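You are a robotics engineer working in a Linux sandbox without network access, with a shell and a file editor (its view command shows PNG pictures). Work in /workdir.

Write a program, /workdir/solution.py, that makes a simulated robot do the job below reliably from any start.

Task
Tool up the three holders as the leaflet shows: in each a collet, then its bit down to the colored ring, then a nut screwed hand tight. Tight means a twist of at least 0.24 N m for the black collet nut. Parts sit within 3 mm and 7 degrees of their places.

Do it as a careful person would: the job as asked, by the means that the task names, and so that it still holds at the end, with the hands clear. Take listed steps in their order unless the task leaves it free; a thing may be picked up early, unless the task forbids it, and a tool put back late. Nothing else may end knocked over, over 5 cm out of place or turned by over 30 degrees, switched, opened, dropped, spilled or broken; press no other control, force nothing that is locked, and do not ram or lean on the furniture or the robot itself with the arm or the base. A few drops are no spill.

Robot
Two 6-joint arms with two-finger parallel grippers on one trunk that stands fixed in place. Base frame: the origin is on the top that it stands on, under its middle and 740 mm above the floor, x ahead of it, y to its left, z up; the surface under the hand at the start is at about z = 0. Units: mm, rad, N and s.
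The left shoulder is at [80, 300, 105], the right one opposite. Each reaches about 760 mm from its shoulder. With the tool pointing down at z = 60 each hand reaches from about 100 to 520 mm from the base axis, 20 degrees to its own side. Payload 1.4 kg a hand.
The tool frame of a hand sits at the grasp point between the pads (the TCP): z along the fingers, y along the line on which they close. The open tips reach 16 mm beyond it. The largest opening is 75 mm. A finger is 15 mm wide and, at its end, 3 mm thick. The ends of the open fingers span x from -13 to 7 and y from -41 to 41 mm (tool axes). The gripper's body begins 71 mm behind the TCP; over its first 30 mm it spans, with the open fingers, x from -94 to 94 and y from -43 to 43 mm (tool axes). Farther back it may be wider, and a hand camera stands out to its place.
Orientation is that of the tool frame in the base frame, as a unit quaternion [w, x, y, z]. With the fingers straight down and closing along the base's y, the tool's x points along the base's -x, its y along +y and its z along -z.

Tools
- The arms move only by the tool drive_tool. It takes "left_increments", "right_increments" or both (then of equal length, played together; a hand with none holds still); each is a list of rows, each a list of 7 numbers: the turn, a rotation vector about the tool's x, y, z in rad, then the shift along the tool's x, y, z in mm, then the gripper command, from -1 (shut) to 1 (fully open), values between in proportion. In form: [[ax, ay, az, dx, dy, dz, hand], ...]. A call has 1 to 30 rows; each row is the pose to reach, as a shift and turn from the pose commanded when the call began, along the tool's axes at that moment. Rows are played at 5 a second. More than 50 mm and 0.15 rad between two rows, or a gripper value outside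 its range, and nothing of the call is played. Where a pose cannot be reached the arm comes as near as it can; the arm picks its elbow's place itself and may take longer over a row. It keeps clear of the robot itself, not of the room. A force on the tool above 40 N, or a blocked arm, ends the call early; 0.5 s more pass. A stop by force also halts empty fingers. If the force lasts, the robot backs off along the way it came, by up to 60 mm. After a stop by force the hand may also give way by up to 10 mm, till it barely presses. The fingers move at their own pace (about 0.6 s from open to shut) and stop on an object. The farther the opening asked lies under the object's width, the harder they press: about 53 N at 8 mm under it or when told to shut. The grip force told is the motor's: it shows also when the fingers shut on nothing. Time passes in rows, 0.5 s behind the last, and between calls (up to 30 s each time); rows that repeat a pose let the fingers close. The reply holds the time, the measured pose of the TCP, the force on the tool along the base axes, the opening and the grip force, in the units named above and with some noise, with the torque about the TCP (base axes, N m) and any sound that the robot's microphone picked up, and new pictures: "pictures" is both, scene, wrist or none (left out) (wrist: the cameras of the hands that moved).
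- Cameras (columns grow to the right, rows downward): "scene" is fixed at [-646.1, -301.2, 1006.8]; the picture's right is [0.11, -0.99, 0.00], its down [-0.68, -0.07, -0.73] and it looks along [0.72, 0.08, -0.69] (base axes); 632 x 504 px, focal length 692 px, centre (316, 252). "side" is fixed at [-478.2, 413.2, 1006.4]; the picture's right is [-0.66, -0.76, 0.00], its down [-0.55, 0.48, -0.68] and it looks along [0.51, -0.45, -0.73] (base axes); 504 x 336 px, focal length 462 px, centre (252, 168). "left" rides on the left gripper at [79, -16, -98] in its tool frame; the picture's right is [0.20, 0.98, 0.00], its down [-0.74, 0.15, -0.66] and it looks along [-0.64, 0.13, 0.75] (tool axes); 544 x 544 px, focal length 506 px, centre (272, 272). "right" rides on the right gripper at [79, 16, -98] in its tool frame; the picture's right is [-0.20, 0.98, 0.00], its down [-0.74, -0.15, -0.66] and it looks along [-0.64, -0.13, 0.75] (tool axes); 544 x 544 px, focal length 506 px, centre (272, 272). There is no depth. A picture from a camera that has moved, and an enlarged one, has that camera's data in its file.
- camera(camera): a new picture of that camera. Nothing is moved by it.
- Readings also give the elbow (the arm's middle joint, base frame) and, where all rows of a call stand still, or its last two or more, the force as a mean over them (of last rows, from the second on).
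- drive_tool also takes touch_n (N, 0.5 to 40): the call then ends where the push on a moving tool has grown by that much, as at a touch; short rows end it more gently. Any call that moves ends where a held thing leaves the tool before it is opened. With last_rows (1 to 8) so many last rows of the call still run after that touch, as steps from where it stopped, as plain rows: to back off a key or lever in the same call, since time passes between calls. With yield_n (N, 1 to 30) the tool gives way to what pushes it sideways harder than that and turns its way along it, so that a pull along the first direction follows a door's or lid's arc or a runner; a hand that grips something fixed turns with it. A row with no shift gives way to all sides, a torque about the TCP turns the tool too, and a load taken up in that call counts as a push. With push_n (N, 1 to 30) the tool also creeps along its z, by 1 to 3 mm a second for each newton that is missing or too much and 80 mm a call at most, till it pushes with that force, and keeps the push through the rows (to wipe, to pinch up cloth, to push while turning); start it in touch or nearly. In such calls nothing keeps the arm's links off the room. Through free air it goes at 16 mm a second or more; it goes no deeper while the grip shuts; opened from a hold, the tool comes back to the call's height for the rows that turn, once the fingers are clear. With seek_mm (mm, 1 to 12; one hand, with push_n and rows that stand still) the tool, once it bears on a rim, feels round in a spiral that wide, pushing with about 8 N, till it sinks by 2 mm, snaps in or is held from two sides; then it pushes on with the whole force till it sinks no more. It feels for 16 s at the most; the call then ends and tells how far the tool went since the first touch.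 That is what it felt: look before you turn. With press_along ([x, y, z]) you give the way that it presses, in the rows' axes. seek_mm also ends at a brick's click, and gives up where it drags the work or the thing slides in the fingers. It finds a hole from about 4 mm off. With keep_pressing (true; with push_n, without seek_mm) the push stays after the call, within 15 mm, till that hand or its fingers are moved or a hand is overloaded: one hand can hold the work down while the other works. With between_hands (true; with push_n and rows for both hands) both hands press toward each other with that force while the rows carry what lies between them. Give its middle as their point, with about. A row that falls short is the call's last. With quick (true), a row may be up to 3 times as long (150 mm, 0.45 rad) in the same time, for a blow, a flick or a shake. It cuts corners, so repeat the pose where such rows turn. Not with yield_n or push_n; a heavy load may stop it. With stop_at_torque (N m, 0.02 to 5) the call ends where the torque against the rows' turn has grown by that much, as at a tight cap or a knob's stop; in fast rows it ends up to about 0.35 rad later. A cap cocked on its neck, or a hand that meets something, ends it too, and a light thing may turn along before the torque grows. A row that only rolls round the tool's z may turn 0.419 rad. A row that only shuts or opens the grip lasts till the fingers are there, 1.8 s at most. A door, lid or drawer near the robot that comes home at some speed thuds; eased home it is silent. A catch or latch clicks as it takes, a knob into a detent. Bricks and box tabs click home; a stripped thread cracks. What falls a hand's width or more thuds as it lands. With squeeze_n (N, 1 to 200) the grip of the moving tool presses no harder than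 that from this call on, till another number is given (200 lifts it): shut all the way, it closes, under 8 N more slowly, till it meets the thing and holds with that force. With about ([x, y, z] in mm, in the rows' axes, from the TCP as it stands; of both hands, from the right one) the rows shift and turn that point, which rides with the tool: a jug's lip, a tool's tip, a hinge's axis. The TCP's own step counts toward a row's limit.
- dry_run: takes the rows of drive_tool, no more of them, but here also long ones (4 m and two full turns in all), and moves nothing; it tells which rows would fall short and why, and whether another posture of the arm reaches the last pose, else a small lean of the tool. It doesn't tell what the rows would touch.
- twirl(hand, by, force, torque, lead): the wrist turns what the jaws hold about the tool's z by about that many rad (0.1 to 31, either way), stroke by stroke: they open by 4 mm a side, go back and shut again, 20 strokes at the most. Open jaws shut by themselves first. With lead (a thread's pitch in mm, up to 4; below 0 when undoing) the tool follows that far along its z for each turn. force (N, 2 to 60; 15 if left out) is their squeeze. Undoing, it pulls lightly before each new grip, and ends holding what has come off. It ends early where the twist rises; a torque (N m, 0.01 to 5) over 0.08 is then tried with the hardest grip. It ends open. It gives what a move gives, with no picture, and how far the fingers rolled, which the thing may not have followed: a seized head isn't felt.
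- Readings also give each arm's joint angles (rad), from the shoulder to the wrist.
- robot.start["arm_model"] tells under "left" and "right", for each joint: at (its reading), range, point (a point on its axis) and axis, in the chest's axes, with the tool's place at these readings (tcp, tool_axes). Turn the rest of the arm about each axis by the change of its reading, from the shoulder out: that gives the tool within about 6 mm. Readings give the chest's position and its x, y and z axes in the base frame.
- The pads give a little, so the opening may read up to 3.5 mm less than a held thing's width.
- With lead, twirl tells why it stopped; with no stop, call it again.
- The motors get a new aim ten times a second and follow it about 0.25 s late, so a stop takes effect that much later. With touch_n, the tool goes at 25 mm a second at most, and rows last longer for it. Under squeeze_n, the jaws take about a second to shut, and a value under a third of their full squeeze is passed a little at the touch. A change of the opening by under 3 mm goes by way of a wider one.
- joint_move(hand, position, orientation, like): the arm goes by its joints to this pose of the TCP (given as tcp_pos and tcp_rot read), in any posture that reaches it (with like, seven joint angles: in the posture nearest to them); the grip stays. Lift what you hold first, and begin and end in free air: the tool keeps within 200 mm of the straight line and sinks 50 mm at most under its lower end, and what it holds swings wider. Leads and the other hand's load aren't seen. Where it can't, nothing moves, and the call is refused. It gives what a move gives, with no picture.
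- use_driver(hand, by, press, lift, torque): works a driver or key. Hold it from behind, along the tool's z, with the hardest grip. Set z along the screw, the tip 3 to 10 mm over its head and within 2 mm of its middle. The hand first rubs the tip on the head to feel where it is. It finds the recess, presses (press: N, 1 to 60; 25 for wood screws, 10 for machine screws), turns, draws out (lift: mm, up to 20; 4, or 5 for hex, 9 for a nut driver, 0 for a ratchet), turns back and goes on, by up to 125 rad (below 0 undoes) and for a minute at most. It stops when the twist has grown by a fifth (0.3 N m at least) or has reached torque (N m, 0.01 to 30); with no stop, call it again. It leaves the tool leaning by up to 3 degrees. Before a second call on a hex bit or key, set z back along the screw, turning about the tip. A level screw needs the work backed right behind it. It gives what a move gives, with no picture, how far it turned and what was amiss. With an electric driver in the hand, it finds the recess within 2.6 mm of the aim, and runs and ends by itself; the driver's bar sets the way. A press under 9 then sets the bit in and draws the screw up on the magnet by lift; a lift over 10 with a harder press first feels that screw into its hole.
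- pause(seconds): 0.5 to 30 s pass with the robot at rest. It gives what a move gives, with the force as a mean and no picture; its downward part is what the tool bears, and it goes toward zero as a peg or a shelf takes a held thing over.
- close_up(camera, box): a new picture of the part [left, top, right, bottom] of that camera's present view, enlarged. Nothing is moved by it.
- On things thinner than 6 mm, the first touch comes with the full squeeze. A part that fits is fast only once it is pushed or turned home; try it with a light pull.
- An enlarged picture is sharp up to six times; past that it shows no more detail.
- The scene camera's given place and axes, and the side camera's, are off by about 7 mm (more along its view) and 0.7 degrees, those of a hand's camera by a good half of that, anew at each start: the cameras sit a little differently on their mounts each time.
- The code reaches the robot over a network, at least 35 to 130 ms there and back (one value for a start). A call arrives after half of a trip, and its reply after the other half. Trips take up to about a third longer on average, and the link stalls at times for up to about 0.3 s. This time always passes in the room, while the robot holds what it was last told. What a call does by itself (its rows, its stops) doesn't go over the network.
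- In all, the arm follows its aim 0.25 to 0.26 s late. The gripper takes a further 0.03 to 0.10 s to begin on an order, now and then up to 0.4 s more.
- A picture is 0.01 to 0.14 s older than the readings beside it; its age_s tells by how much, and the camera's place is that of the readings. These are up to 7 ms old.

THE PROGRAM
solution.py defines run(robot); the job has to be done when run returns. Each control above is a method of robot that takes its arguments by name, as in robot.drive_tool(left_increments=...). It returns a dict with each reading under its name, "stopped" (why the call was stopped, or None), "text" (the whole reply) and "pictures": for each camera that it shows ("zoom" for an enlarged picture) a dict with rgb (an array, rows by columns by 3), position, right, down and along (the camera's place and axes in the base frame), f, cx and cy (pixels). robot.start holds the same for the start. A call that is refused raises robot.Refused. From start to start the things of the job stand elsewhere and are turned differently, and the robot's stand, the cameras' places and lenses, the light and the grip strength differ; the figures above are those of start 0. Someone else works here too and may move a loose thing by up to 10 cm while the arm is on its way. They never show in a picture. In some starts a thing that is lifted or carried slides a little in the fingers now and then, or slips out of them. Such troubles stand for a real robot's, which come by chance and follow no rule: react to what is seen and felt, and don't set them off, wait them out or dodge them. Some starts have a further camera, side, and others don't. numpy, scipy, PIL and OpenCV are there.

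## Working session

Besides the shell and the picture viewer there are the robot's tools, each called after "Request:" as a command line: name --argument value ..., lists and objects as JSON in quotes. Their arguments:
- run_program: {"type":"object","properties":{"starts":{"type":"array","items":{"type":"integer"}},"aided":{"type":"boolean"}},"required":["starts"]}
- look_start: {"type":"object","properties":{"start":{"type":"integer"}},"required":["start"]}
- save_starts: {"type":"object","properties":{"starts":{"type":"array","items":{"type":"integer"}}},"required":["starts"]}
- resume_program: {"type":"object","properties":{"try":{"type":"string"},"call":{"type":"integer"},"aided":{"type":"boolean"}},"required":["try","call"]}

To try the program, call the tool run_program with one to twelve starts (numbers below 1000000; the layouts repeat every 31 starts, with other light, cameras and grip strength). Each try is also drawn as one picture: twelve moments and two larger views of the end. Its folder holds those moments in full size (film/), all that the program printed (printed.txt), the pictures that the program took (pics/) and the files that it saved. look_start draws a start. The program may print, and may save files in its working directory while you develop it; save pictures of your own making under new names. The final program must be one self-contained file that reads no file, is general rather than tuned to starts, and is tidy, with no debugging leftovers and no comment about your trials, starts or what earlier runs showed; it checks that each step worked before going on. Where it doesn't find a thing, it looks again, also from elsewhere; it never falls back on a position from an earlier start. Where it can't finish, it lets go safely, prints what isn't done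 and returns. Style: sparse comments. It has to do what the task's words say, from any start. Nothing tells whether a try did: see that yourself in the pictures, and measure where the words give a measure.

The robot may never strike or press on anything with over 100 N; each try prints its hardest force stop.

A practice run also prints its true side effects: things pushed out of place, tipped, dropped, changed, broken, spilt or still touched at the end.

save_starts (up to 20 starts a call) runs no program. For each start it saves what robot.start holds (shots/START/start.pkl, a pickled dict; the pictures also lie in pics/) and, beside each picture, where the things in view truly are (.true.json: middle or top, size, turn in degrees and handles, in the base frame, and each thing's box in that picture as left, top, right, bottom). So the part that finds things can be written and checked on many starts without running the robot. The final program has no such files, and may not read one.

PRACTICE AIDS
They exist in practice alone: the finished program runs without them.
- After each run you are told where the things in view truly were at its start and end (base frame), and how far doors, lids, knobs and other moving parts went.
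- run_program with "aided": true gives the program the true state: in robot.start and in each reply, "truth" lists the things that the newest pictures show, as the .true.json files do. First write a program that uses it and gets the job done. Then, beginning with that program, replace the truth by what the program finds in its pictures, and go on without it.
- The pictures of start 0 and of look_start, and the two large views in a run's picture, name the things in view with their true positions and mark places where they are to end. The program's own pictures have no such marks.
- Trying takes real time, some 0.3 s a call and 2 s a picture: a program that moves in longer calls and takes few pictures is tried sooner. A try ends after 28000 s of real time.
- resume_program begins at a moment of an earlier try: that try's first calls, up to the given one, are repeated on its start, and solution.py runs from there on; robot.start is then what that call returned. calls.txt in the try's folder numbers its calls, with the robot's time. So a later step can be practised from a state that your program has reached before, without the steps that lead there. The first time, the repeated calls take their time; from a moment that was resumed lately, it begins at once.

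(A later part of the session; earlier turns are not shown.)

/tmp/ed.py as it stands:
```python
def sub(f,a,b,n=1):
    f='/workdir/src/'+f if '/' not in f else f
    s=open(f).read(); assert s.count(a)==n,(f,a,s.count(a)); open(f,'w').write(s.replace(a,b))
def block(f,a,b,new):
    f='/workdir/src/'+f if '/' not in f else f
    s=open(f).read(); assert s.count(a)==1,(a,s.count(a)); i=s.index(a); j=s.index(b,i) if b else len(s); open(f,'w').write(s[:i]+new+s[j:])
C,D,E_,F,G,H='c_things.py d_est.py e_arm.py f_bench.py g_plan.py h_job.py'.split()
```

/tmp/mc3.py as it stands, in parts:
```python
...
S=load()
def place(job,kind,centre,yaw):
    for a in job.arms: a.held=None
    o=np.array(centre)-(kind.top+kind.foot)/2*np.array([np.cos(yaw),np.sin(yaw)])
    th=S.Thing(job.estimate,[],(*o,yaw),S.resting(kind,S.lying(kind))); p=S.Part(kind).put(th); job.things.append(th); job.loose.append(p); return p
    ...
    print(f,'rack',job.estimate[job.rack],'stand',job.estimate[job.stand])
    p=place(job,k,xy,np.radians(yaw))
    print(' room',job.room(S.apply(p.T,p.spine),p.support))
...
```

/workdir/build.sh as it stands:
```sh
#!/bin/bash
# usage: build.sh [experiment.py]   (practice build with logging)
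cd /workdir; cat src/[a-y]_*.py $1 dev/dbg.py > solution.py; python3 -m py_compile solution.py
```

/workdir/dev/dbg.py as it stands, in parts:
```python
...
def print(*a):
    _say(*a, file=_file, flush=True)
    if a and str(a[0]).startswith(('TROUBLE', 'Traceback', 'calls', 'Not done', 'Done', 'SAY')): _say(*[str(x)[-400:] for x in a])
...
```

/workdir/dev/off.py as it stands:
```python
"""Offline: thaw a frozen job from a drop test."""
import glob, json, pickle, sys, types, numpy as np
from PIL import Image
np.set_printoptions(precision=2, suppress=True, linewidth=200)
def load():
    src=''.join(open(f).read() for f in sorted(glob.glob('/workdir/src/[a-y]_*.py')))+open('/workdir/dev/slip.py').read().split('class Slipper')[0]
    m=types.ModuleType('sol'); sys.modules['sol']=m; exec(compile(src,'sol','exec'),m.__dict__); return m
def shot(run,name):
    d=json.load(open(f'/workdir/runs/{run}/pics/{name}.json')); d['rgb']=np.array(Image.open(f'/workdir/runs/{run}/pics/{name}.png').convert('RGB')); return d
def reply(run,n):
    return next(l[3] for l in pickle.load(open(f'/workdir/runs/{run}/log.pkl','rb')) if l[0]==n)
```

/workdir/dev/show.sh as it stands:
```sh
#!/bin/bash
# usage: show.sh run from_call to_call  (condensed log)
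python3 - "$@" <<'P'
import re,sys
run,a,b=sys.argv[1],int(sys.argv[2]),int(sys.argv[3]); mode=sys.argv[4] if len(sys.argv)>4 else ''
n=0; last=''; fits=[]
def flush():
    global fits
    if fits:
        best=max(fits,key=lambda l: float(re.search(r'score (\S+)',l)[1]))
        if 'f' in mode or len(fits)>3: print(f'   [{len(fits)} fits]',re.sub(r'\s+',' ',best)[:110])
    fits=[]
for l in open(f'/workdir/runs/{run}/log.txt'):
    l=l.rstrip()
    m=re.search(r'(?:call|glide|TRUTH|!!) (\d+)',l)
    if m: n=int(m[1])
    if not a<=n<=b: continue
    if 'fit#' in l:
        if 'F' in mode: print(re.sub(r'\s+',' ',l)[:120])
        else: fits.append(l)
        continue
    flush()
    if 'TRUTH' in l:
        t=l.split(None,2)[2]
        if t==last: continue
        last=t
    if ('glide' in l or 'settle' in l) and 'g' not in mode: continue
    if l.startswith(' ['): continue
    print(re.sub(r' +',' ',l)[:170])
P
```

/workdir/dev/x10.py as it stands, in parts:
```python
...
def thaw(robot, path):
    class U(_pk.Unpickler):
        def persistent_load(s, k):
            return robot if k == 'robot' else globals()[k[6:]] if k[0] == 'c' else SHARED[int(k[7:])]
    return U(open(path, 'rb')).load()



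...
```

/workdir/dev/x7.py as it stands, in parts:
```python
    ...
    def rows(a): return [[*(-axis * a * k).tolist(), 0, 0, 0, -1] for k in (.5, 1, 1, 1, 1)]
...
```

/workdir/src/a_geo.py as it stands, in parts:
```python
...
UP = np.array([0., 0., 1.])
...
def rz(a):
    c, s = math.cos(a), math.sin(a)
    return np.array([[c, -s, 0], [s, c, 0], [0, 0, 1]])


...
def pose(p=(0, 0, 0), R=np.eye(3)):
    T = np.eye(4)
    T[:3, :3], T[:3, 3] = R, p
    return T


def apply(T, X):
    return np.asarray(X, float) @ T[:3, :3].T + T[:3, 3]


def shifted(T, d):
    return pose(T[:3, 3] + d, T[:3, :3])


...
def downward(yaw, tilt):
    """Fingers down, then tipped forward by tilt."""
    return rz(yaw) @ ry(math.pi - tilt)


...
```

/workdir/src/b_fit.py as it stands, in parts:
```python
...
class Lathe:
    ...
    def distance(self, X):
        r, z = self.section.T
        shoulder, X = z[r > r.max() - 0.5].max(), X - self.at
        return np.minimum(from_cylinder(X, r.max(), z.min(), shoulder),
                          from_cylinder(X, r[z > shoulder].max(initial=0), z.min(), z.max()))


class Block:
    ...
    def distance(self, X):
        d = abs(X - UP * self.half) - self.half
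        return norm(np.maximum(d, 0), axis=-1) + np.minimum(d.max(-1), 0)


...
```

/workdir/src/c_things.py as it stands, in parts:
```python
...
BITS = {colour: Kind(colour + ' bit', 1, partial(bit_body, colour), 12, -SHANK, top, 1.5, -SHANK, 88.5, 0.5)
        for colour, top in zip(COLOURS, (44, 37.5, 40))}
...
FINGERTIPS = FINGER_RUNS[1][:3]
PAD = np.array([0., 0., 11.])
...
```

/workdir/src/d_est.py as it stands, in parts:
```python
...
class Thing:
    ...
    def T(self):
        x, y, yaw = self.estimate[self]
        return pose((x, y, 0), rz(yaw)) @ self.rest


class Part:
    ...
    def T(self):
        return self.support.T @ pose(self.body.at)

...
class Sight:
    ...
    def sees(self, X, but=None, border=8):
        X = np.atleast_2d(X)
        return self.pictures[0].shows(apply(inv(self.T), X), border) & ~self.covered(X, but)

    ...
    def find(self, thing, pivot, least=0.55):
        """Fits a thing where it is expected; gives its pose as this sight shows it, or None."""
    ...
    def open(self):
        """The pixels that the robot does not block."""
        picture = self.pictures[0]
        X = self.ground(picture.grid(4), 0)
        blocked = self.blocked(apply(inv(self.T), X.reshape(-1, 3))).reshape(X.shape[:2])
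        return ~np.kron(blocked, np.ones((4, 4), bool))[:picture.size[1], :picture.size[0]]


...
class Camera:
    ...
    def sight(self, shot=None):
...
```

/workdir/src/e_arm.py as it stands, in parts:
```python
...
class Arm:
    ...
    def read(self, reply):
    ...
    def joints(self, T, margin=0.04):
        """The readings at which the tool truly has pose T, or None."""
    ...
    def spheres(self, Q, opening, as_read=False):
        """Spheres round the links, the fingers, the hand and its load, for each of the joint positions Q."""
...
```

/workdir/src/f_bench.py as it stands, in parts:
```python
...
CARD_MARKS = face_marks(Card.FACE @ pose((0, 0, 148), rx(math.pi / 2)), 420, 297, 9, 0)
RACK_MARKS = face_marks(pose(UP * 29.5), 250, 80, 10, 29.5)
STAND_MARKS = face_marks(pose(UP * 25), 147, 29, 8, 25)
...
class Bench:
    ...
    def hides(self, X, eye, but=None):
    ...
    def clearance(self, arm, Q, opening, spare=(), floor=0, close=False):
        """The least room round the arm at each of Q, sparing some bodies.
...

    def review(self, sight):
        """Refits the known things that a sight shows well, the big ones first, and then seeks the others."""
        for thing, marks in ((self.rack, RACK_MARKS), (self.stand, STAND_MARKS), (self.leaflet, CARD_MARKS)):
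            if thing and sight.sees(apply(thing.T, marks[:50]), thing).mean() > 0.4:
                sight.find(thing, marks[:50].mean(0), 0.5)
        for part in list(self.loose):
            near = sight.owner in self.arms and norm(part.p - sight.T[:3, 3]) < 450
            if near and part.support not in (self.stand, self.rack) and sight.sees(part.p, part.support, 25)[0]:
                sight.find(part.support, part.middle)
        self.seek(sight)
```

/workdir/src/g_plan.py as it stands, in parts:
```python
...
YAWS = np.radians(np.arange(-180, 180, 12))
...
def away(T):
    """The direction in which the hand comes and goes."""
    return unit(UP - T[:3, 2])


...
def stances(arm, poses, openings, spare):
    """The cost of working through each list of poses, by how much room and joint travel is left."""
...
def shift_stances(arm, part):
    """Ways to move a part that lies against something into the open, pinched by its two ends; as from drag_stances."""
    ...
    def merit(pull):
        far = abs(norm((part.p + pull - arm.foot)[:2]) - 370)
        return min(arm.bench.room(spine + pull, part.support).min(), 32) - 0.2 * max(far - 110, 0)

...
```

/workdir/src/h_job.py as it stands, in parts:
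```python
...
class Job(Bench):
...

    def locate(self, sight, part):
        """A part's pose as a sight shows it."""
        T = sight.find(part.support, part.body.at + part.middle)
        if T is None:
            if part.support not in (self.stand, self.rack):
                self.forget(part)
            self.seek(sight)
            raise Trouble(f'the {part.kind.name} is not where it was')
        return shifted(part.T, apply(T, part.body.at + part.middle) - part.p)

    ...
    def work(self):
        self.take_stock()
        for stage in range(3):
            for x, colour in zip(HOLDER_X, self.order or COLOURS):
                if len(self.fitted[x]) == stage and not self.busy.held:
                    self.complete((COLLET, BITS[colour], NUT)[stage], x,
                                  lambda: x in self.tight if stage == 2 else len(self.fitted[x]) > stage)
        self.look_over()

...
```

```bash
cd /workdir && PYTHONPATH=/tmp python3 - <<'E'
from ed import *
block(G,"    options, heading = [], math.atan2(part.T[1, 2], part.T[0, 2])","    costs = stances(arm, [poses for _, poses in options], (opening,), part.column)",'''    options, heading = [], math.atan2(part.T[1, 2], part.T[0, 2])
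    for side, tilt, across in itertools.product((-1, 1), np.arange(-0.3, 0.75, 0.1), (-4, 0, 2, 4)):
        R = downward(heading + side * math.pi / 2, tilt)
        G = pose(spine.mean(0) - R @ (PAD + (across, 0, 0)), R)
        G = shifted(G, UP * max(0, 1 - apply(G, FINGERTIPS)[:, 2].min()))
        options += [(abs(tilt) + 0.3 * abs(across) - 0.1 * gain, [shifted(G, 50 * away(G)), G, shifted(G, pull)])
                    for gain, pull in pulls if gain > 6 and abs(part.T[2, 2]) < 0.2]
''')
block(G,"    pulls = [rz(yaw) @ (length, 0, 4)","    options, heading = [], math",'''    pulls = [rz(yaw) @ (length, 0, 4) for yaw in YAWS[::2] for length in (22, 42)]
    pulls = sorted(((merit(pull) - merit(0), pull) for pull in pulls), key=lambda pair: -pair[0])[:5]
''')
E
sed -i 's/^        spine=S.apply.*/        continue/' /tmp/mc3.py; time python3 /tmp/mc3.py; sed -n '/^def shift_stances/,/^def postures/p' src/g_plan.py
```

```text
026_start0/job94 rack [ 243.84 -114.83   -0.78] stand [ 88.67 110.79   2.36]
 room [10.23  9.95  9.67  9.39  9.1   8.82  8.54  9.29 15.08]
right 440 inf
left 440 5.252206659110054
026_start22/job189 rack [ 341.74 -219.39    5.5 ] stand [184.17   6.51   2.36]
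 room [18.46 20.25 18.47 16.69 14.92 13.14 11.36  9.58  7.81]
right 352 inf
left 352 inf
def shift_stances(arm, part):
    """Ways to move a part that lies against something into the open, pinched by its two ends; as from drag_stances."""
    spine, opening = apply(part.T, part.spine), min(np.ptp(part.spine[:, 2]) + 14, 75)

    def merit(pull):
        far = abs(norm((part.p + pull - arm.foot)[:2]) - 370)
        return min(arm.bench.room(spine + pull, part.support).min(), 32) - 0.2 * max(far - 110, 0)

    pulls = [rz(yaw) @ (length, 0, 4) for yaw in YAWS[::2] for length in (22, 42)]
    pulls = sorted(((merit(pull) - merit(0), pull) for pull in pulls), key=lambda pair: -pair[0])[:5]
    options, heading = [], math.atan2(part.T[1, 2], part.T[0, 2])
    for side, tilt, across in itertools.product((-1, 1), np.arange(-0.3, 0.75, 0.1), (-4, 0, 2, 4)):
        R = downward(heading + side * math.pi / 2, tilt)
        G = pose(spine.mean(0) - R @ (PAD + (across, 0, 0)), R)
        G = shifted(G, UP * max(0, 1 - apply(G, FINGERTIPS)[:, 2].min()))
        options += [(abs(tilt) + 0.3 * abs(across) - 0.1 * gain, [shifted(G, 50 * away(G)), G, shifted(G, pull)])
                    for gain, pull in pulls if gain > 6 and abs(part.T[2, 2]) < 0.2]
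    costs = stances(arm, [poses for _, poses in options], (opening,), part.column)
    return [(cost + extra + arm.handicap, arm, opening, poses) for cost, (extra, poses) in zip(costs, options)]


def postures(arm, count):
real	0m0.831s
user	0m0.947s
sys	0m0.083s
```

```bash
cd /workdir && PYTHONPATH=/tmp python3 - <<'E'
from ed import *
sub(H,"        for stage in range(3):\n            for x, colour","        # The second round takes up steps that failed while other parts were still in the way.\n        for stage in 2 * (0, 1, 2):\n            for x, colour")
sub(H,"if len(self.fitted[x]) == stage and not self.busy.held:","if min(len(self.fitted[x]), 2) == stage and x not in self.tight and not self.busy.held:")
E
sed -i "s/^    p=place(job,k,xy,np.radians(yaw))/    p=place(job,k,xy,np.radians(yaw)); job.unrest=float(sys.argv[1])/" /tmp/mc3.py; for u in 0.4 0.8 1.2; do python3 /tmp/mc3.py $u | grep -v room; done; ./build.sh dev/x10.py
```

```text
026_start0/job94 rack [ 243.84 -114.83   -0.78] stand [ 88.67 110.79   2.36]
right 440 inf
left 440 5.252206659110054
026_start22/job189 rack [ 341.74 -219.39    5.5 ] stand [184.17   6.51   2.36]
right 352 inf
left 352 inf
026_start0/job94 rack [ 243.84 -114.83   -0.78] stand [ 88.67 110.79   2.36]
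right 440 inf
left 440 5.252206659110054
026_start22/job189 rack [ 341.74 -219.39    5.5 ] stand [184.17   6.51   2.36]
right 352 inf
left 352 inf
026_start0/job94 rack [ 243.84 -114.83   -0.78] stand [ 88.67 110.79   2.36]
right 440 inf
left 440 3.9535597037528976
026_start22/job189 rack [ 341.74 -219.39    5.5 ] stand [184.17   6.51   2.36]
right 352 inf
left 352 inf
```

```bash
cd /workdir && cat > /tmp/mc4.py <<'E'
exec(open('/tmp/mc3.py').read().split('for f,kind')[0])
job=S.thaw(object(),'/workdir/runs/026_start22/job189.pkl'); k=S.BITS['green']
p=place(job,k,(372,-172),np.radians(122)); arm=job.arms[0]
print([(q.kind.name,q.p) for q in job.loose])
W=S.shift_stances(arm,p); rows=[]
for c,_,op,poses in W:
    Q=[arm.joints(T,.08) for T in poses]
    if any(q is None for q in Q): continue
    cl=job.clearance(arm,np.array(Q),op,p.column,close=True)
    X,r=arm.spheres(Q[cl.argmin()],op); w=[]
    for th in job.things:
        for b in th.bodies:
            if b is p.body: continue
            d=b.distance(S.apply(S.inv(th.T),X[0]))-r; w.append((round(float(d.min()),1),type(b).__name__+str(getattr(b,'height','')),int(d.argmin())-S.LINK_COUNT))
    rows.append((cl.min(),cl,np.degrees(np.arccos(-poses[1][2,2])).round(),poses[2][:3,3]-poses[1][:3,3],sorted(w)[:2]))
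for r in sorted(rows,key=lambda r:-r[0])[:8]: print(*r)
E
python3 /tmp/mc4.py
```

```text
[('red bit', array([148.64,  41.69,  34.15])), ('nut', array([ 438.24, -440.07,   10.5 ])), ('nut', array([ 554.82, -447.81,   10.5 ])), ('nut', array([ 367.23, -111.76,   10.5 ])), ('green bit', array([ 373.27, -174.04,    5.97]))]
-1.4785743604555925 [21.53 -1.48 12.38] 11.0 [41.08 -8.73  4.  ] [(-1.5, 'Lathe', 18), (-0.5, 'Block29.5', 6)]
-1.4785743604555925 [21.53 -1.48  7.9 ] 11.0 [41.08  8.73  4.  ] [(-1.5, 'Lathe', 18), (-0.5, 'Block29.5', 6)]
-1.4785743604555925 [21.53 -1.48  6.98] 11.0 [21.52 -4.57  4.  ] [(-1.5, 'Lathe', 18), (-0.5, 'Block29.5', 6)]
-1.4785743604555925 [21.53 -1.48  5.86] 11.0 [ 33.98 -24.69   4.  ] [(-1.5, 'Lathe', 18), (-0.5, 'Block29.5', 6)]
-1.9983121117813454 [20.68 -2.   12.55] 17.0 [41.08 -8.73  4.  ] [(-2.0, 'Block29.5', 4), (0.5, 'Lathe', 18)]
-1.9983121117813454 [20.68 -2.    7.4 ] 17.0 [41.08  8.73  4.  ] [(-2.0, 'Block29.5', 4), (0.5, 'Lathe', 18)]
-1.9983121117813454 [20.68 -2.    7.05] 17.0 [21.52 -4.57  4.  ] [(-2.0, 'Block29.5', 4), (0.5, 'Lathe', 18)]
-1.9983121117813454 [20.68 -2.    4.35] 17.0 [ 33.98 -24.69   4.  ] [(-2.0, 'Block29.5', 4), (0.5, 'Lathe', 18)]
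```

Request:
resume_program --try "026_start0" --call 94 --aided true

```text
start 0: the program ran to its end; ended at 828 s after 236 calls; force stops 0; side effects: none; picture: runs/031_start0/film.png
truly, at the start (base frame, mm): spring collet middle [81.0, -35.0, 16.0], turned -91.0 degrees; spring collet middle [37.0, -162.0, 16.0], turned 28.0 degrees; spring collet middle [243.0, -11.0, 16.0], turned 99.0 degrees; blue drill bit middle [85.0, 113.0, 36.0], turned -45.0 degrees; green sanding drum middle [120.0, 78.0, 33.0], turned -45.0 degrees; red ball probe middle [49.0, 148.0, 34.0], turned -45.0 degrees; black collet nut middle [532.0, -375.0, 11.0], turned -38.0 degrees; black collet nut middle [408.0, -356.0, 11.0], turned -9.0 degrees; black collet nut middle [153.0, -234.0, 11.0], turned -19.0 degrees; tooling leaflet middle [400.0, 85.0, 133.0], turned -29.0 degrees
truly, at the end (base frame, mm): spring collet middle [241.0, -113.0, 73.0], turned 174.0 degrees; spring collet middle [300.0, -174.0, 73.0], turned 74.0 degrees; spring collet middle [180.0, -53.0, 73.0], turned 99.0 degrees; blue drill bit middle [110.0, 57.0, 6.0], turned 47.0 degrees; green sanding drum middle [120.0, 77.0, 33.0], turned 16.0 degrees; red ball probe middle [49.0, 148.0, 34.0], turned -45.0 degrees; black collet nut middle [532.0, -375.0, 11.0], turned -38.0 degrees; black collet nut middle [408.0, -356.0, 11.0], turned -9.0 degrees; black collet nut middle [153.0, -234.0, 11.0], turned -19.0 degrees; tooling leaflet middle [400.0, 85.0, 133.0], turned -29.0 degrees
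SAY /workdir/runs/026_start0/job94.pkl
TROUBLE the blue bit is out of reach
TROUBLE the blue bit is out of reach
TROUBLE the blue bit is out of reach
TROUBLE the blue bit is out of reach
TROUBLE the blue bit is out of reach
TROUBLE the blue bit is out of reach
TROUBLE the blue bit is not where it was
TROUBLE the blue bit is out of reach
TROUBLE the blue bit is not where it was
TROUBLE the fingers missed the blue bit
TROUBLE the fingers missed the blue bit
TROUBLE the blue bit is out of reach
SAY FAILED blue bit
calls 236 time 827.7
```

```bash
cd /workdir; dev/show.sh 031_start0 0 240 g | grep -v "^> look_at\|^> recover\|fits\]" | head -70
```

```text
SAY /workdir/runs/026_start0/job94.pkl
 TRUTH 1 blue dril[110, 57, 6]y47t90
 > survey call 5 t 193
 > look_at call 6 t 193
 > look_at call 8 t 199
heights [None, None, None] 86.5 90.0
PLAN blue bit -85 inf inf [116.85 51.12 5.94] [-0.72 0.69 0. ] right [ 0. 0. 132.] None
TROUBLE the blue bit is out of reach
PLAN blue bit -85 inf inf [116.9 50.83 5.94] [-0.72 0.69 0. ] right [ 0. 0. -12.] None
TROUBLE the blue bit is out of reach
PLAN blue bit -85 inf inf [117.03 50.97 5.94] [-0.72 0.69 0. ] right [ 0. 0. -12.] None
TROUBLE the blue bit is out of reach
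PLAN blue bit -85 inf inf [116.88 51.07 5.94] [-0.73 0.68 0. ] right [ 0. 0. -24.] None
TROUBLE the blue bit is out of reach
PLAN blue bit -85 inf inf [117.04 51.16 5.94] [-0.73 0.68 0. ] right [ 0. 0. -36.] None
TROUBLE the blue bit is out of reach
PLAN blue bit -85 inf inf [117.28 51.15 5.94] [-0.73 0.68 0. ] right [ 0. 0. 132.] None
TROUBLE the blue bit is out of reach
PLAN blue bit -85 inf inf [117.45 51.06 5.94] [-0.73 0.68 0. ] right [ 0. 0. -36.] None
> drag call 25 t 259
DRAG 6.111336345897015 [117.45 51.06 5.94] 75 255.48217610966884 11.459155902616466 [ 2.3 -21.88 4. ]
 > park call 25 t 259
TROUBLE the blue bit is not where it was
 glide 32 [124.59 66.43 89.3 ] err [0.35 0.24 0.55] F [-0.6 -0.4 -0.6] gap 74.5
 > park call 32 t 284
PLAN blue bit -85 inf inf [116.67 50.06 5.94] [-0.73 0.69 0. ] right [ 0. 0. 132.] None
TROUBLE the blue bit is out of reach
PLAN blue bit -85 18.399031298895643 11.746068432783694 [116.67 50.06 5.94] [-0.73 0.69 0. ] right [ 74. -11.46 84. ] None
> drag call 38 t 311
DRAG 4.990927567706588 [116.67 50.06 5.94] 75 354.61579845631735 0.0 [-14.72 -16.35 4. ]
 glide 41 [109.39 55.02 28.56] err [-0.65 -2.46 5.18] F [0.8 2.5 3.3] gap 74.9
 settle False 6 [-0.75 -2.58 5.17] -> [-0.35 -2.2 4.58]
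 settle False 5 [-3.54 -2.18 11.36] -> [-4.02 -1.7 11.47]
 TRUTH 54 blue dril[110, 57, 6]y47t90 green san[122, 76, 33]y-44t7
 pinched [ 1.37 -8.48 11.86] [ 0.8 -0.6 1.7] 21.7
 TRUTH 55 blue dril[110, 57, 6]y47t90 green san[121, 75, 34]y-28t8
 glide 55 [94.11 35.91 21.19] err [17.34 5.52 4.85] F [1.6 5.1 6. ] gap 20.3
 TRUTH 56 blue dril[110, 57, 6]y47t90
 dragged [13.88 6.26 4.24] [-0.7 -0.7 -0.9]
 glide 57 [94.11 35.91 81.19] err [-0.54 1.33 -0.6 ] F [-0.5 -1.5 -0.5] gap 74.9
PLAN blue bit -85 inf inf [117.59 50.87 5.94] [-0.72 0.69 0. ] right [ 0. 0. -48.] None
> drag call 61 t 365
DRAG 6.767018432580353 [117.59 50.87 5.94] 75 255.70472739882723 11.459155902616466 [ 2.3 -21.88 4. ]
 > park call 61 t 365
TROUBLE the blue bit is not where it was
 glide 68 [123.57 65.31 89.09] err [-0.03 0.86 -0.68] F [-0.9 -0.2 -0.9] gap 74.5
 > park call 68 t 391
PLAN blue bit -85 30.769593259903353 12.966853751839944 [115.97 51.23 5.94] [-0.7 0.71 0. ] left [-90. 168.54 191.46] [[ -0. -0.29 -0.96 75. ]
> pick call 72 t 408
 > park call 72 t 408
 glide 78 [109.97 53.42 45.81] err [-0.23 0.77 -0.65] F [ 0.7 -1.4 0.7] gap 18.9
 glide 79 [113.01 50.18 29.78] err [-2.31 3.91 10.42] F [-1. -1.3 8.6] gap 18.9
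 settle False 6 [-2.38 3.96 10.42] -> [-2.38 4.02 10. ]
 settle False 6 [-1.87 -0.52 21.73] -> [-1.63 -0.62 22.17]
 glide 93 [113.01 50.18 29.78] err [-2.86 4.05 10.52] F [0. 0.3 7.4] gap 18.9
 settle False 6 [-2.95 4.08 10.5 ] -> [-2.41 3.91 10.11]
 settle False 6 [-1.62 -0.46 21.94] -> [-1.16 -0.42 22.08]
TROUBLE the fingers missed the blue bit
 glide 109 [113.05 56.81 61.67] err [ 0.46 0.9 -0.27] F [ 0.7 -0.1 -0.2] gap 16.1
 glide 110 [112. 56.29 81.3 ] err [ 0.93 0.6 -0.33] F [ 0.4 -0.4 0.4] gap 16.1
 glide 111 [111.42 55.43 100.86] err [ 1.07 0.56 -1.37] F [ 0.3 -1.5 -0.5] gap 16.1
 > park call 111 t 492
PLAN blue bit -85 22.773005271670343 14.156867520873886 [118. 49.81 5.94] [-0.68 0.73 0. ] left [-90. 168.54 180. ] [[ -0. 0.12 -0.99 45. ]
> drag call 116 t 511
DRAG 5.581501117089572 [118. 49.81 5.94] 75 354.5812814298409 5.729577951308264 [ -6.8 -20.92 4. ]
 glide 119 [114.39 59.83 29.62] err [-0.57 -3.86 11.35] F [2.2 1. 7.9] gap 74.5
 settle False 6 [-0.63 -3.96 11.33] -> [-0.31 -3.93 11.17]
 !! 127 drive_tool ["right hand out of reach, approached as far as the arm can: row 3 (row 3: the arm would meet the robot's body; short by 7.0 mm and 0.017 rad)"]
 !! 129 drive_tool ["right hand out of reach, approached as far as the arm can: row 3 (row 3: the arm would meet the robot's body; short by 10.0 mm and 0.035 rad)"]
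 !! 132 drive_tool ["right hand out of reach, approached as far as the arm can: row 1 (row 1: the arm would meet the robot's body; short by 6.0 mm and 0.017 rad)"]
```

Request:
resume_program --try "025_start17" --call 559 --aided true

```text
start 17: the program ran to its end; ended at 1300 s after 79 calls; force stops 0; side effects: none; picture: runs/032_start17/film.png
truly, at the start (base frame, mm): spring collet middle [308.0, 79.0, 16.0], turned 74.0 degrees; spring collet middle [199.0, 165.0, 16.0], turned -100.0 degrees; spring collet middle [428.0, -151.0, 16.0], turned 144.0 degrees; blue drill bit middle [156.0, 42.0, 36.0], turned -45.0 degrees; green sanding drum middle [191.0, 7.0, 33.0], turned -45.0 degrees; red ball probe middle [120.0, 78.0, 34.0], turned -45.0 degrees; black collet nut middle [374.0, -122.0, 11.0], turned -34.0 degrees; black collet nut middle [381.0, -357.0, 11.0], turned -3.0 degrees; black collet nut middle [505.0, -411.0, 11.0], turned -151.0 degrees; tooling leaflet middle [566.0, -51.0, 133.0], turned -38.0 degrees
truly, at the end (base frame, mm): spring collet middle [371.0, -244.0, 73.0], turned 100.0 degrees; spring collet middle [311.0, -184.0, 73.0], turned -148.0 degrees; spring collet middle [251.0, -123.0, 73.0], turned 144.0 degrees; blue drill bit middle [251.0, -123.0, 98.0], turned 119.0 degrees; green sanding drum middle [311.0, -184.0, 95.0], turned -5.0 degrees; red ball probe middle [363.0, -158.0, 6.0], turned -149.0 degrees; black collet nut middle [374.0, -122.0, 11.0], turned -34.0 degrees; black collet nut middle [381.0, -357.0, 11.0], turned -3.0 degrees; black collet nut middle [505.0, -411.0, 11.0], turned -151.0 degrees; tooling leaflet middle [566.0, -51.0, 133.0], turned -38.0 degrees
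SAY /workdir/runs/025_start17/job559.pkl
TROUBLE the red bit is out of reach
TROUBLE the red bit is out of reach
TROUBLE the red bit is out of reach
TROUBLE the red bit is out of reach
TROUBLE the red bit is not where it was
TROUBLE the red bit is not where it was
TROUBLE the red bit is not where it was
TROUBLE the red bit is not where it was
TROUBLE the red bit is not where it was
TROUBLE the red bit is not where it was
TROUBLE the red bit is not where it was
TROUBLE the red bit is not where it was
SAY FAILED red bit
calls 79 time 1299.8
```

Request:
resume_program --try "025_start20" --call 143 --aided true

```text
start 20: the program ran to its end; ended at 422 s after 80 calls; force stops 0; side effects: none; picture: runs/033_start20/film.png
truly, at the start (base frame, mm): spring collet middle [311.0, -144.0, 16.0], turned 153.0 degrees; spring collet middle [240.0, -218.0, 16.0], turned 22.0 degrees; spring collet middle [-1.0, 118.0, 16.0], turned -46.0 degrees; blue drill bit middle [226.0, 113.0, 36.0], turned -45.0 degrees; green sanding drum middle [262.0, 78.0, 33.0], turned -45.0 degrees; red ball probe middle [191.0, 148.0, 34.0], turned -45.0 degrees; black collet nut middle [564.0, -255.0, 11.0], turned -118.0 degrees; black collet nut middle [461.0, 8.0, 11.0], turned 40.0 degrees; black collet nut middle [371.0, -250.0, 11.0], turned -128.0 degrees; tooling leaflet middle [562.0, 136.0, 133.0], turned -48.0 degrees
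truly, at the end (base frame, mm): spring collet middle [382.0, -113.0, 73.0], turned 140.0 degrees; spring collet middle [321.0, -53.0, 73.0], turned 108.0 degrees; spring collet middle [442.0, -174.0, 73.0], turned -54.0 degrees; blue drill bit middle [321.0, -53.0, 98.0], turned -66.0 degrees; green sanding drum middle [262.0, 78.0, 33.0], turned -45.0 degrees; red ball probe middle [191.0, 148.0, 34.0], turned -45.0 degrees; black collet nut middle [564.0, -255.0, 11.0], turned -118.0 degrees; black collet nut middle [461.0, 8.0, 11.0], turned 40.0 degrees; black collet nut middle [371.0, -250.0, 11.0], turned -128.0 degrees; tooling leaflet middle [562.0, 136.0, 133.0], turned -48.0 degrees
SAY /workdir/runs/025_start20/job143.pkl
TROUBLE the rack does not show
TROUBLE the rack does not show
TROUBLE the rack does not show
SAY OK blue bit
calls 80 time 422.4
```

Request:
resume_program --try "025_start28" --call 295 --aided true

```text
start 28: the program ran to its end; ended at 696 s after 115 calls; force stops 0; side effects: none; picture: runs/034_start28/film.png
truly, at the start (base frame, mm): spring collet middle [248.0, -309.0, 16.0], turned 75.0 degrees; spring collet middle [115.0, 75.0, 16.0], turned -65.0 degrees; spring collet middle [273.0, 183.0, 16.0], turned 145.0 degrees; blue drill bit middle [226.0, 42.0, 36.0], turned -45.0 degrees; green sanding drum middle [262.0, 7.0, 33.0], turned -45.0 degrees; red ball probe middle [191.0, 78.0, 34.0], turned -45.0 degrees; black collet nut middle [490.0, -341.0, 11.0], turned -151.0 degrees; black collet nut middle [600.0, -521.0, 11.0], turned 83.0 degrees; black collet nut middle [650.0, -388.0, 11.0], turned -96.0 degrees; tooling leaflet middle [556.0, -77.0, 133.0], turned -55.0 degrees
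truly, at the end (base frame, mm): spring collet middle [381.0, -184.0, 73.0], turned 93.0 degrees; spring collet middle [321.0, -124.0, 73.0], turned -137.0 degrees; spring collet middle [442.0, -244.0, 73.0], turned 174.0 degrees; blue drill bit middle [321.0, -124.0, 98.0], turned -3.0 degrees; green sanding drum middle [381.0, -184.0, 95.0], turned -166.0 degrees; red ball probe middle [191.0, 78.0, 34.0], turned -45.0 degrees; black collet nut middle [490.0, -341.0, 11.0], turned -151.0 degrees; black collet nut middle [600.0, -521.0, 11.0], turned 83.0 degrees; black collet nut middle [650.0, -388.0, 11.0], turned -96.0 degrees; tooling leaflet middle [556.0, -77.0, 133.0], turned -55.0 degrees
SAY /workdir/runs/025_start28/job295.pkl
SAY OK green bit
calls 115 time 695.8
```

```bash
cd /workdir; for r in $(ls runs | tail -3); do echo == $r; dev/show.sh $r 0 400 g | grep -v "^ *> look_at\|^> recover\|fits\]\|park" | head -50; done
```

```text
== 032_start17
SAY /workdir/runs/025_start17/job559.pkl
 TRUTH 1 red ball [363, -158, 6]y-149t90
PLAN red bit 85 inf inf [ 358.57 -158. 5.94] [ 0.52 -0.86 0. ] right [ 0. 0. -12.] None
TROUBLE the red bit is out of reach
PLAN red bit 85 inf inf [ 358.49 -157.89 5.94] [ 0.52 -0.85 0. ] right [ 0. 0. 48.] None
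TROUBLE the red bit is out of reach
PLAN red bit 85 inf inf [ 358.13 -157.46 5.94] [ 0.52 -0.85 0. ] right [ 0. 0. -48.] None
TROUBLE the red bit is out of reach
PLAN red bit 85 inf inf [ 358.34 -157.32 5.94] [ 0.51 -0.86 0. ] right [ 0. 0. -36.] None
TROUBLE the red bit is out of reach
PLAN red bit 85 inf inf [ 358.2 -157.27 5.94] [ 0.51 -0.86 0. ] right [ 0. 0. -12.] None
> drag call 16 t 1059
DRAG 5.987813488797119 [ 358.2 -157.27 5.94] 75 330.60204149528494 11.459155902616466 [ 33.98 -24.69 4. ]
TROUBLE the red bit is not where it was
PLAN red bit 85 inf inf [ 357.21 -157.49 5.94] [ 0.51 -0.86 0. ] right [ 0. 0. -36.] None
> drag call 26 t 1093
DRAG 5.793970154940783 [ 357.21 -157.49 5.94] 75 329.6121290072094 11.459155902616466 [ 33.98 -24.69 4. ]
TROUBLE the red bit is not where it was
PLAN red bit 85 17.257100921329226 10.194660868167427 [ 357.78 -156.06 5.94] [ 0.52 -0.86 0. ] right [ 90. -11.46 0. ] [[ -0. 0.86 -0.51 225. ]
> drag call 34 t 1114
DRAG 4.7056327160766385 [ 357.78 -156.06 5.94] 75 330.74083943679346 11.459155902616466 [ 33.98 -24.69 4. ]
TROUBLE the red bit is not where it was
PLAN red bit 85 18.59007839571928 9.823355044585249 [ 357.93 -156.85 5.94] [ 0.52 -0.86 0. ] right [-70. 180. 180.] [[ -0. 0.67 -0.74 345. ]
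> drag call 39 t 1135
DRAG 4.7172629177084175 [ 357.93 -156.85 5.94] 75 330.54153944231064 11.459155902616466 [ 33.98 -24.69 4. ]
TROUBLE the red bit is not where it was
PLAN red bit 85 18.3323659574744 12.00275865874099 [ 358.32 -156.91 5.94] [ 0.52 -0.86 0. ] right [ 90. -11.46 0. ] [[ 0. 0.99 0.16 165. ]
> drag call 44 t 1154
DRAG 4.632310905546203 [ 358.32 -156.91 5.94] 75 330.86262110166854 11.459155902616466 [ 33.98 -24.69 4. ]
TROUBLE the red bit is not where it was
PLAN red bit 85 16.821268494119494 10.811120947065202 [ 357.43 -157.33 5.94] [ 0.51 -0.86 0. ] right [-70. 180. 180.] [[ -0. 0.5 -0.87 135. ]
> drag call 55 t 1197
DRAG 4.924939423161941 [ 357.43 -157.33 5.94] 75 329.87894744959897 11.459155902616466 [ 33.98 -24.69 4. ]
TROUBLE the red bit is not where it was
PLAN red bit 85 14.13266847834554 7.1022443816334055 [ 358.96 -158.63 5.94] [ 0.51 -0.86 0. ] right [110. 0. 0.] [[ 0. 1. 0.07 255. ]
> drag call 71 t 1256
DRAG 4.774202466431598 [ 358.96 -158.63 5.94] 75 330.7036960769037 11.459155902616466 [ 33.98 -24.69 4. ]
TROUBLE the red bit is not where it was
PLAN red bit 85 16.882404095795447 9.299230076535698 [ 357.63 -156.49 5.94] [ 0.52 -0.85 0. ] right [-70. 180. 180.] [[ -0. 0.84 -0.54 345. ]
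> drag call 76 t 1282
DRAG 4.735429365828446 [ 357.63 -156.49 5.94] 75 330.41976900299466 11.459155902616466 [ 33.98 -24.69 4. ]
TROUBLE the red bit is not where it was
SAY FAILED red bit
calls 79 time 1299.8
== 033_start20
SAY /workdir/runs/025_start20/job143.pkl
 TRUTH 1 blue dril[200, 43, 6]y-142t90
PLAN blue bit -85 inf inf [192.47 46.09 5.94] [ 0.62 -0.79 0. ] right [ 0. 0. 120.] None
> drag call 9 t 280
DRAG 3.1372014650296896 [192.47 46.09 5.94] 75 370.57536316343106 0.0 [11. 19.05 4. ]
 glide 13 [199. 44.95 28.23] err [-1.01 -1.11 -2.15] F [-0.4 -1. -0.1] gap 74.8
 settle True 1 [-1.06 -1.2 -2.16] -> [-0.47 -0.18 -1.45]
 settle True 1 [-1.05 0.69 1.97] -> [-0.52 0.58 1.26]
 TRUTH 17 blue dril[201, 42, 6]y-142t90
 pinched [-0.41 0.46 1.27] [-1. -1.1 0. ] 66.8
 TRUTH 18 blue dril[212, 63, 9]y-142t90
 glide 18 [209.45 61.56 21.59] err [ 0.09 2.12 -0.09] F [ 1. -0.4 -0.5] gap 66.8
 TRUTH 19 blue dril[212, 63, 6]y-142t90
 dragged [0.05 1.7 0.03] [-0.7 -0.9 0.2]
 glide 20 [209.45 61.56 81.59] err [-0.14 1.06 -1.55] F [-0.6 -1.7 -1.6] gap 75.0
PLAN blue bit -85 7.98150981610488 3.919682248559508 [202.36 64.85 5.94] [ 0.63 -0.78 0. ] right [66. 0. 48.] None
> pick call 21 t 308
 glide 24 [213.83 54.29 44.79] err [ 0.12 -1.45 -0.84] F [0.5 0.2 0.8] gap 31.5
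 glide 25 [210.47 61.52 29.1 ] err [ 0.92 -0.44 -1.31] F [2.4 0. 1.3] gap 31.5
 settle True 0 [ 0.88 -0.51 -1.32] -> [ 0.88 -0.51 -1.32]
 settle True 0 [ 1.21 -0.09 0.94] -> [ 1.21 -0.09 0.94]
 TRUTH 27 blue dril[212, 64, 6]y-142t90
 TRUTH 28 blue dril[212, 63, 43]y-142t90
 glide 29 [218.19 48.03 85.88] err [ 0.69 2.29 -0.37] F [ 0.1 -1.2 -0.2] gap 10.5
> insert call 29 t 333
 in hand [ 2.21 0.1 15.4 ] axis [-0.91 0. -0.41]
TROUBLE the rack does not show
> insert call 32 t 340
 in hand [ 2.96 0.25 14.42] axis [-0.92 0. -0.39]
TROUBLE the rack does not show
> insert call 35 t 344
 in hand [ 3.1 0.27 14.24] axis [-0.92 -0. -0.39]
TROUBLE the rack does not show
> put_aside call 38 t 348
 > set_down call 38 t 348
 TRUTH 39 blue dril[218, -286, 46]y-131t87
 in hand [ 3.11 0.42 14.1 ] axis [-0.92 0. -0.39]
 TRUTH 41 blue dril[207, -277, 13]y-132t89
 glide 41 [ 205.73 -280.37 27.68] err [-1.97 0.43 -0.11] F [ 0.3 0.4 -0.3] gap 10.5
 settle True 0 [-1.99 0.47 -0.1 ] -> [-1.99 0.47 -0.1 ]
 TRUTH 42 blue dril[201, -276, 6]y-133t94
 > release call 42 t 361
 TRUTH 43 blue dril[201, -275, 6]y-132t90
 glide 44 [ 206.39 -286.63 64.37] err [ 2.16 -0.62 -1.12] F [ 0.4 1.1 -0.3] gap 25.5
PLAN blue bit -85 2.7734384877437916 1.7123920065651406 [ 194.36 -272.2 5.94] [ 0.73 -0.68 0. ] right [51. 0. 12.] None
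> pick call 44 t 364
 glide 46 [ 210.41 -286.81 42.6 ] err [-1.61 1.73 0.99] F [-0.5 -1. 0.5] gap 31.5
 glide 47 [ 212.22 -282.98 27.7 ] err [-1.5 1.88 0.69] F [ 2.4 -0.6 0. ] gap 31.5
 settle True 1 [-1.62 1.92 0.77] -> [ 1.39 -0.47 -2.91]
 settle False 6 [ 6.93 -2.18 3.29] -> [ 4.31 -1.61 3.28]
== 034_start28
SAY /workdir/runs/025_start28/job295.pkl
 TRUTH 1 green san[235, -53, 6]y51t90
PLAN green bit 0 inf inf [233.86 -52.44 5.97] [ 0.77 -0.63 0. ] right [ 0. 0. -180.] None
> drag call 8 t 509
DRAG 1.7068968507401154 [233.86 -52.44 5.97] 75 302.508648655117 0.0 [ 2.3 21.88 4. ]
 glide 11 [238.3 -48.87 28.97] err [-0.43 0.13 -0.95] F [ 0.4 2.3 -0.5] gap 75.0
 settle True 0 [-0.43 0.09 -0.95] -> [-0.43 0.09 -0.95]
 settle True 0 [-0.98 0.1 -0.66] -> [-0.98 0.1 -0.66]
 TRUTH 13 green san[234, -53, 6]y50t90
 pinched [-1.29 0.35 -0.59] [-0.1 -0.2 0.3] 60.8
 TRUTH 14 green san[239, -31, 10]y49t90
 glide 14 [238.68 -29.77 21.28] err [ 0.73 0.85 -0.45] F [0.1 0.5 1.2] gap 60.8
 TRUTH 15 green san[239, -31, 6]y50t90
 dragged [ 1.19 0.69 -0.64] [-0.8 -0.5 0. ]
 glide 16 [238.68 -29.77 81.28] err [0.68 0.45 0.16] F [ 0.2 0.1 -0.9] gap 74.8
PLAN green bit 0 8.544991317436082 3.5506430378489475 [235.85 -29.55 5.97] [ 0.77 -0.64 0. ] right [-90. 180. 180.] [[ -0. -0.98 -0.2 195. ]
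> pick call 17 t 530
 glide 20 [238.77 -32.03 45.47] err [-0.51 -1.63 -0.96] F [-1.5 -1.8 -0.9] gap 25.9
 glide 21 [240.88 -29.37 30.14] err [-0.89 -1.31 -1.71] F [-1.1 0.5 -0.3] gap 25.9
 settle True 2 [-0.92 -1.37 -1.71] -> [-0.98 -0.12 -1.74]
 settle True 1 [-0.86 1.01 1.62] -> [ 0.41 -0.6 -0.06]
 TRUTH 27 green san[239, -31, 45]y50t90
 glide 28 [239.39 -32.61 87.2 ] err [ 0.43 -0.1 1.02] F [-0.9 -1.2 -0.7] gap 10.8
> set_down call 28 t 558
 TRUTH 30 green san[199, -299, 50]y-171t92
 in hand [-0.43 0.29 11.02] axis [ 1. -0. -0.]
 TRUTH 31 green san[193, -295, 14]y-172t92
 glide 31 [ 193.32 -293.21 26.99] err [-1.19 -0.06 -1.09] F [ 1.4 0.1 -0.4] gap 10.8
 settle True 0 [-1.26 -0.07 -1.09] -> [-1.26 -0.07 -1.09]
 TRUTH 32 green san[187, -294, 6]y-166t89
 > release call 32 t 574
 TRUTH 33 green san[186, -294, 6]y-169t90
 glide 34 [ 182.51 -293.12 64.68] err [ 1.37 -0.8 1.09] F [-0.3 -2.2 0.4] gap 25.7
PLAN green bit 0 1.7683137002880325 1.2007624907549546 [ 188.02 -295.01 5.97] [-0.2 0.98 0. ] right [51. 0. 24.] None
> pick call 34 t 577
 glide 37 [ 183.57 -275.95 43.02] err [-2.8 -2.99 -0.42] F [ 0.3 -1. -0.1] gap 30.8
 glide 38 [ 194.52 -271.17 32.62] err [-0.49 -0.24 0.72] F [ 0.4 -0.8 -0.3] gap 30.8
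 settle True 0 [-0.49 -0.22 0.7 ] -> [-0.49 -0.22 0.7 ]
 settle False 6 [ 0.47 -0.92 4.29] -> [ 0.72 -0.21 3.51]
 TRUTH 46 green san[188, -293, 6]y-170t90
 glide 46 [ 194.52 -271.17 32.62] err [-0.7 0.28 -1.18] F [ 0.4 -0.4 -0.4] gap 30.8
 settle True 0 [-0.73 0.34 -1.23] -> [-0.73 0.34 -1.23]
 settle False 6 [0.89 1.02 2.76] -> [0.72 0.97 2.36]
 TRUTH 54 green san[187, -294, 6]y-166t90
 TRUTH 55 green san[188, -292, 44]y-165t89
 TRUTH 56 green san[183, -270, 68]y-165t89
 glide 56 [ 180.18 -262.1 82.43] err [ 1.76 2.08 -0.9 ] F [ 1. 2.1 -0.4] gap 11.1
> insert call 56 t 620
 in hand [ 2.52 0.29 15.37] axis [-0.77 0.01 -0.63]
 glide 59 [ 375.97 -187.07 133.64] err [-0.95 -1.49 -3.1 ] F [-0.3 0.2 -0.5] gap 11.1
```

```bash
cd /workdir && dev/show.sh 032_start17 26 34 F | tail -8; ls runs/032_start17/fit*_03[0-3].jpg | tail -3; cp $(ls runs/032_start17/fit*_03[0-3].jpg | tail -1) v/a.jpg
```

```text
 fit#255 call 34 nb=1 score 0.33 n 132 moved [-0.19 -1.04 1.98] [ -8.33 3.06 -10.84] |u| 2.4
 fit#256 call 34 nb=1 score 0.15 n 126 moved [-1.6 -1.17 -0.71] [-0.13 2. -3.78] |u| 0.7
 fit#257 call 34 nb=1 score 0.27 n 121 moved [ 0.27 -0.75 1.08] [-2.23 0.59 -8.82] |u| 1.4
 fit#258 call 34 nb=1 score 0.24 n 130 moved [ 0.53 -9.7 -1.31] [ 2.55 3.16 -0.13] |u| 2.5
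 fit#259 call 34 nb=1 score 0.26 n 127 moved [ 1.48 -9.42 -1.75] [ 2.96 -8.89 10.87] |u| 3.1
PLAN red bit 85 17.257100921329226 10.194660868167427 [ 357.78 -156.06 5.94] [ 0.52 -0.86 0. ] right [ 90. -11.46 0. ] [[ -0. 0.86 -0.51 225. ]
> drag call 34 t 1114
DRAG 4.7056327160766385 [ 357.78 -156.06 5.94] 75 330.74083943679346 11.459155902616466 [ 33.98 -24.69 4. ]
runs/032_start17/fit224_033.jpg
runs/032_start17/fit225_033.jpg
runs/032_start17/fit226_033.jpg
```

View /workdir/v/a.jpg

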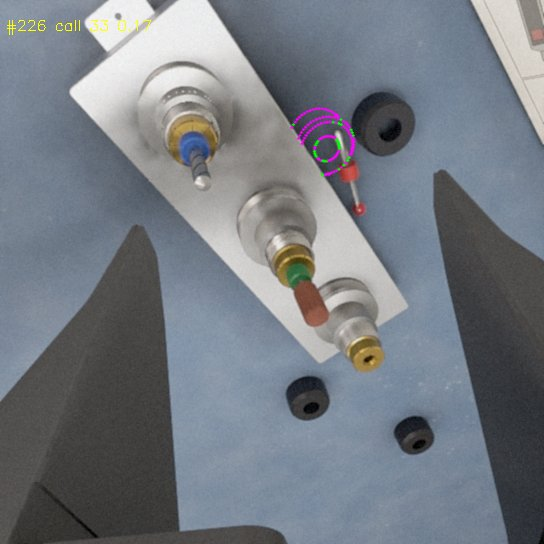

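```bash
cd /workdir && dev/show.sh 032_start17 26 29 F | grep -v "^ fit" | head; dev/show.sh 032_start17 26 29 F | grep -B3 TROUBLE; cp $(ls runs/032_start17/fit*_02[89].jpg | head -1) v/a.jpg; ls runs/032_start17/fit*_02[789].jpg | head -3
```

```text
 TRUTH 26 red ball [363, -158, 6]y-149t90
PLAN red bit 85 inf inf [ 357.21 -157.49 5.94] [ 0.51 -0.86 0. ] right [ 0. 0. -36.] None
> drag call 26 t 1093
DRAG 5.793970154940783 [ 357.21 -157.49 5.94] 75 329.6121290072094 11.459155902616466 [ 33.98 -24.69 4. ]
TROUBLE the red bit is not where it was
> recover call 28 t 1098
> look_at call 29 t 1101
 fit#211 call 28 nb=1 score 0.37 n 62 moved [ 3.85 -1.31 1.11] [ 0.42 -1.3 1.32] |u| 1.1
 fit#212 call 28 nb=1 score 0.30 n 75 moved [ 5.88 5.15 -0.23] [ 3.27 -0.89 4.26] |u| 2.2
 fit#213 call 28 nb=1 score 0.63 n 35 moved [-0.98 -0.97 -0.09] [-0.2 -0.15 -1.26] |u| 0.7
TROUBLE the red bit is not where it was
runs/032_start17/fit167_028.jpg
runs/032_start17/fit168_028.jpg
runs/032_start17/fit169_028.jpg
```

View /workdir/v/a.jpg

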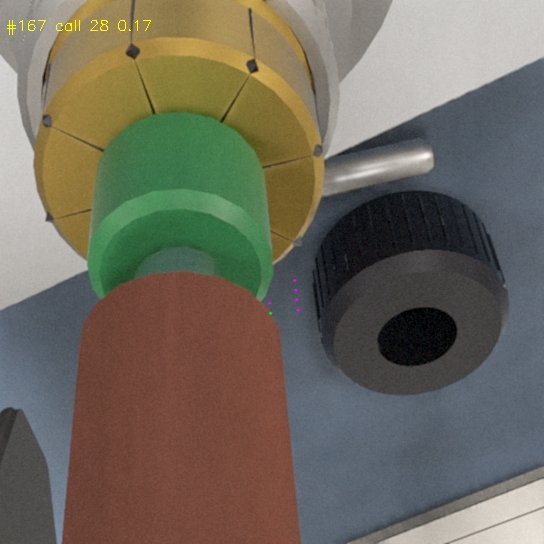

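```bash
cd /workdir && PYTHONPATH=/tmp python3 - <<'E'
from ed import *
block(F,'    def review(self, sight):','        for part in list(self.loose):','''    def refit(self, sight):
        """Refits the big things that a sight shows well."""
        for thing, marks in ((self.rack, RACK_MARKS), (self.stand, STAND_MARKS), (self.leaflet, CARD_MARKS)):
            if thing and sight.sees(apply(thing.T, marks[:50]), thing).mean() > 0.4:
                sight.find(thing, marks[:50].mean(0), 0.5)

    def review(self, sight):
        """Refits the known things that a sight shows well, and then seeks the others."""
        self.refit(sight)
''')
block(H,'    def locate(self, sight, part):','        if T is None:\n            if part.support not in','''    def locate(self, sight, part):
        """A part's pose as a sight shows it, or shows the things that hide it."""
        T = sight.find(part.support, part.body.at + part.middle)
        if T is None and self.hides(apply(part.T, part.spine), sight.T[:3, 3], part.support).mean() > 0.5:
            sight.find(self.rack, (0, 0, 30))
            self.refit(sight)
            return part.T
''')
E
python3 - <<'E'
s=open('/workdir/src/h_job.py').read()
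s=s.replace("            sight.find(self.rack, (0, 0, 30))\n            self.refit(sight)\n","            self.refit(sight)\n")
open('/workdir/src/h_job.py','w').write(s)
E
sed -n '/def locate/,/def aim/p' src/h_job.py; ./build.sh dev/x10.py
```

```text
    def locate(self, sight, part):
        """A part's pose as a sight shows it, or shows the things that hide it."""
        T = sight.find(part.support, part.body.at + part.middle)
        if T is None and self.hides(apply(part.T, part.spine), sight.T[:3, 3], part.support).mean() > 0.5:
            self.refit(sight)
            return part.T
        if T is None:
            if part.support not in (self.stand, self.rack):
                self.forget(part)
            self.seek(sight)
            raise Trouble(f'the {part.kind.name} is not where it was')
        return shifted(part.T, apply(T, part.body.at + part.middle) - part.p)

    def aim(self, sight, x):
```

Request:
resume_program --try "025_start17" --call 559 --aided true

```text
start 17: the program ran to its end; ended at 1273 s after 113 calls; force stops 0; side effects: none; picture: runs/035_start17/film.png
truly, at the start (base frame, mm): spring collet middle [308.0, 79.0, 16.0], turned 74.0 degrees; spring collet middle [199.0, 165.0, 16.0], turned -100.0 degrees; spring collet middle [428.0, -151.0, 16.0], turned 144.0 degrees; blue drill bit middle [156.0, 42.0, 36.0], turned -45.0 degrees; green sanding drum middle [191.0, 7.0, 33.0], turned -45.0 degrees; red ball probe middle [120.0, 78.0, 34.0], turned -45.0 degrees; black collet nut middle [374.0, -122.0, 11.0], turned -34.0 degrees; black collet nut middle [381.0, -357.0, 11.0], turned -3.0 degrees; black collet nut middle [505.0, -411.0, 11.0], turned -151.0 degrees; tooling leaflet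 middle [566.0, -51.0, 133.0], turned -38.0 degrees
truly, at the end (base frame, mm): spring collet middle [372.0, -244.0, 73.0], turned 100.0 degrees; spring collet middle [311.0, -183.0, 73.0], turned -151.0 degrees; spring collet middle [251.0, -123.0, 73.0], turned 144.0 degrees; blue drill bit middle [251.0, -123.0, 98.0], turned 119.0 degrees; green sanding drum middle [311.0, -183.0, 95.0], turned -10.0 degrees; red ball probe middle [371.0, -244.0, 96.0], turned -20.0 degrees; black collet nut middle [392.0, -127.0, 11.0], turned -16.0 degrees; black collet nut middle [381.0, -357.0, 11.0], turned -3.0 degrees; black collet nut middle [505.0, -411.0, 11.0], turned -151.0 degrees; tooling leaflet middle [566.0, -51.0, 133.0], turned -38.0 degrees
SAY /workdir/runs/025_start17/job559.pkl
TROUBLE the red bit is out of reach
TROUBLE the red bit is out of reach
TROUBLE the red bit is out of reach
TROUBLE the red bit is out of reach
TROUBLE the red bit is not where it was
TROUBLE the red bit is not where it was
SAY OK red bit
calls 113 time 1273.2
```

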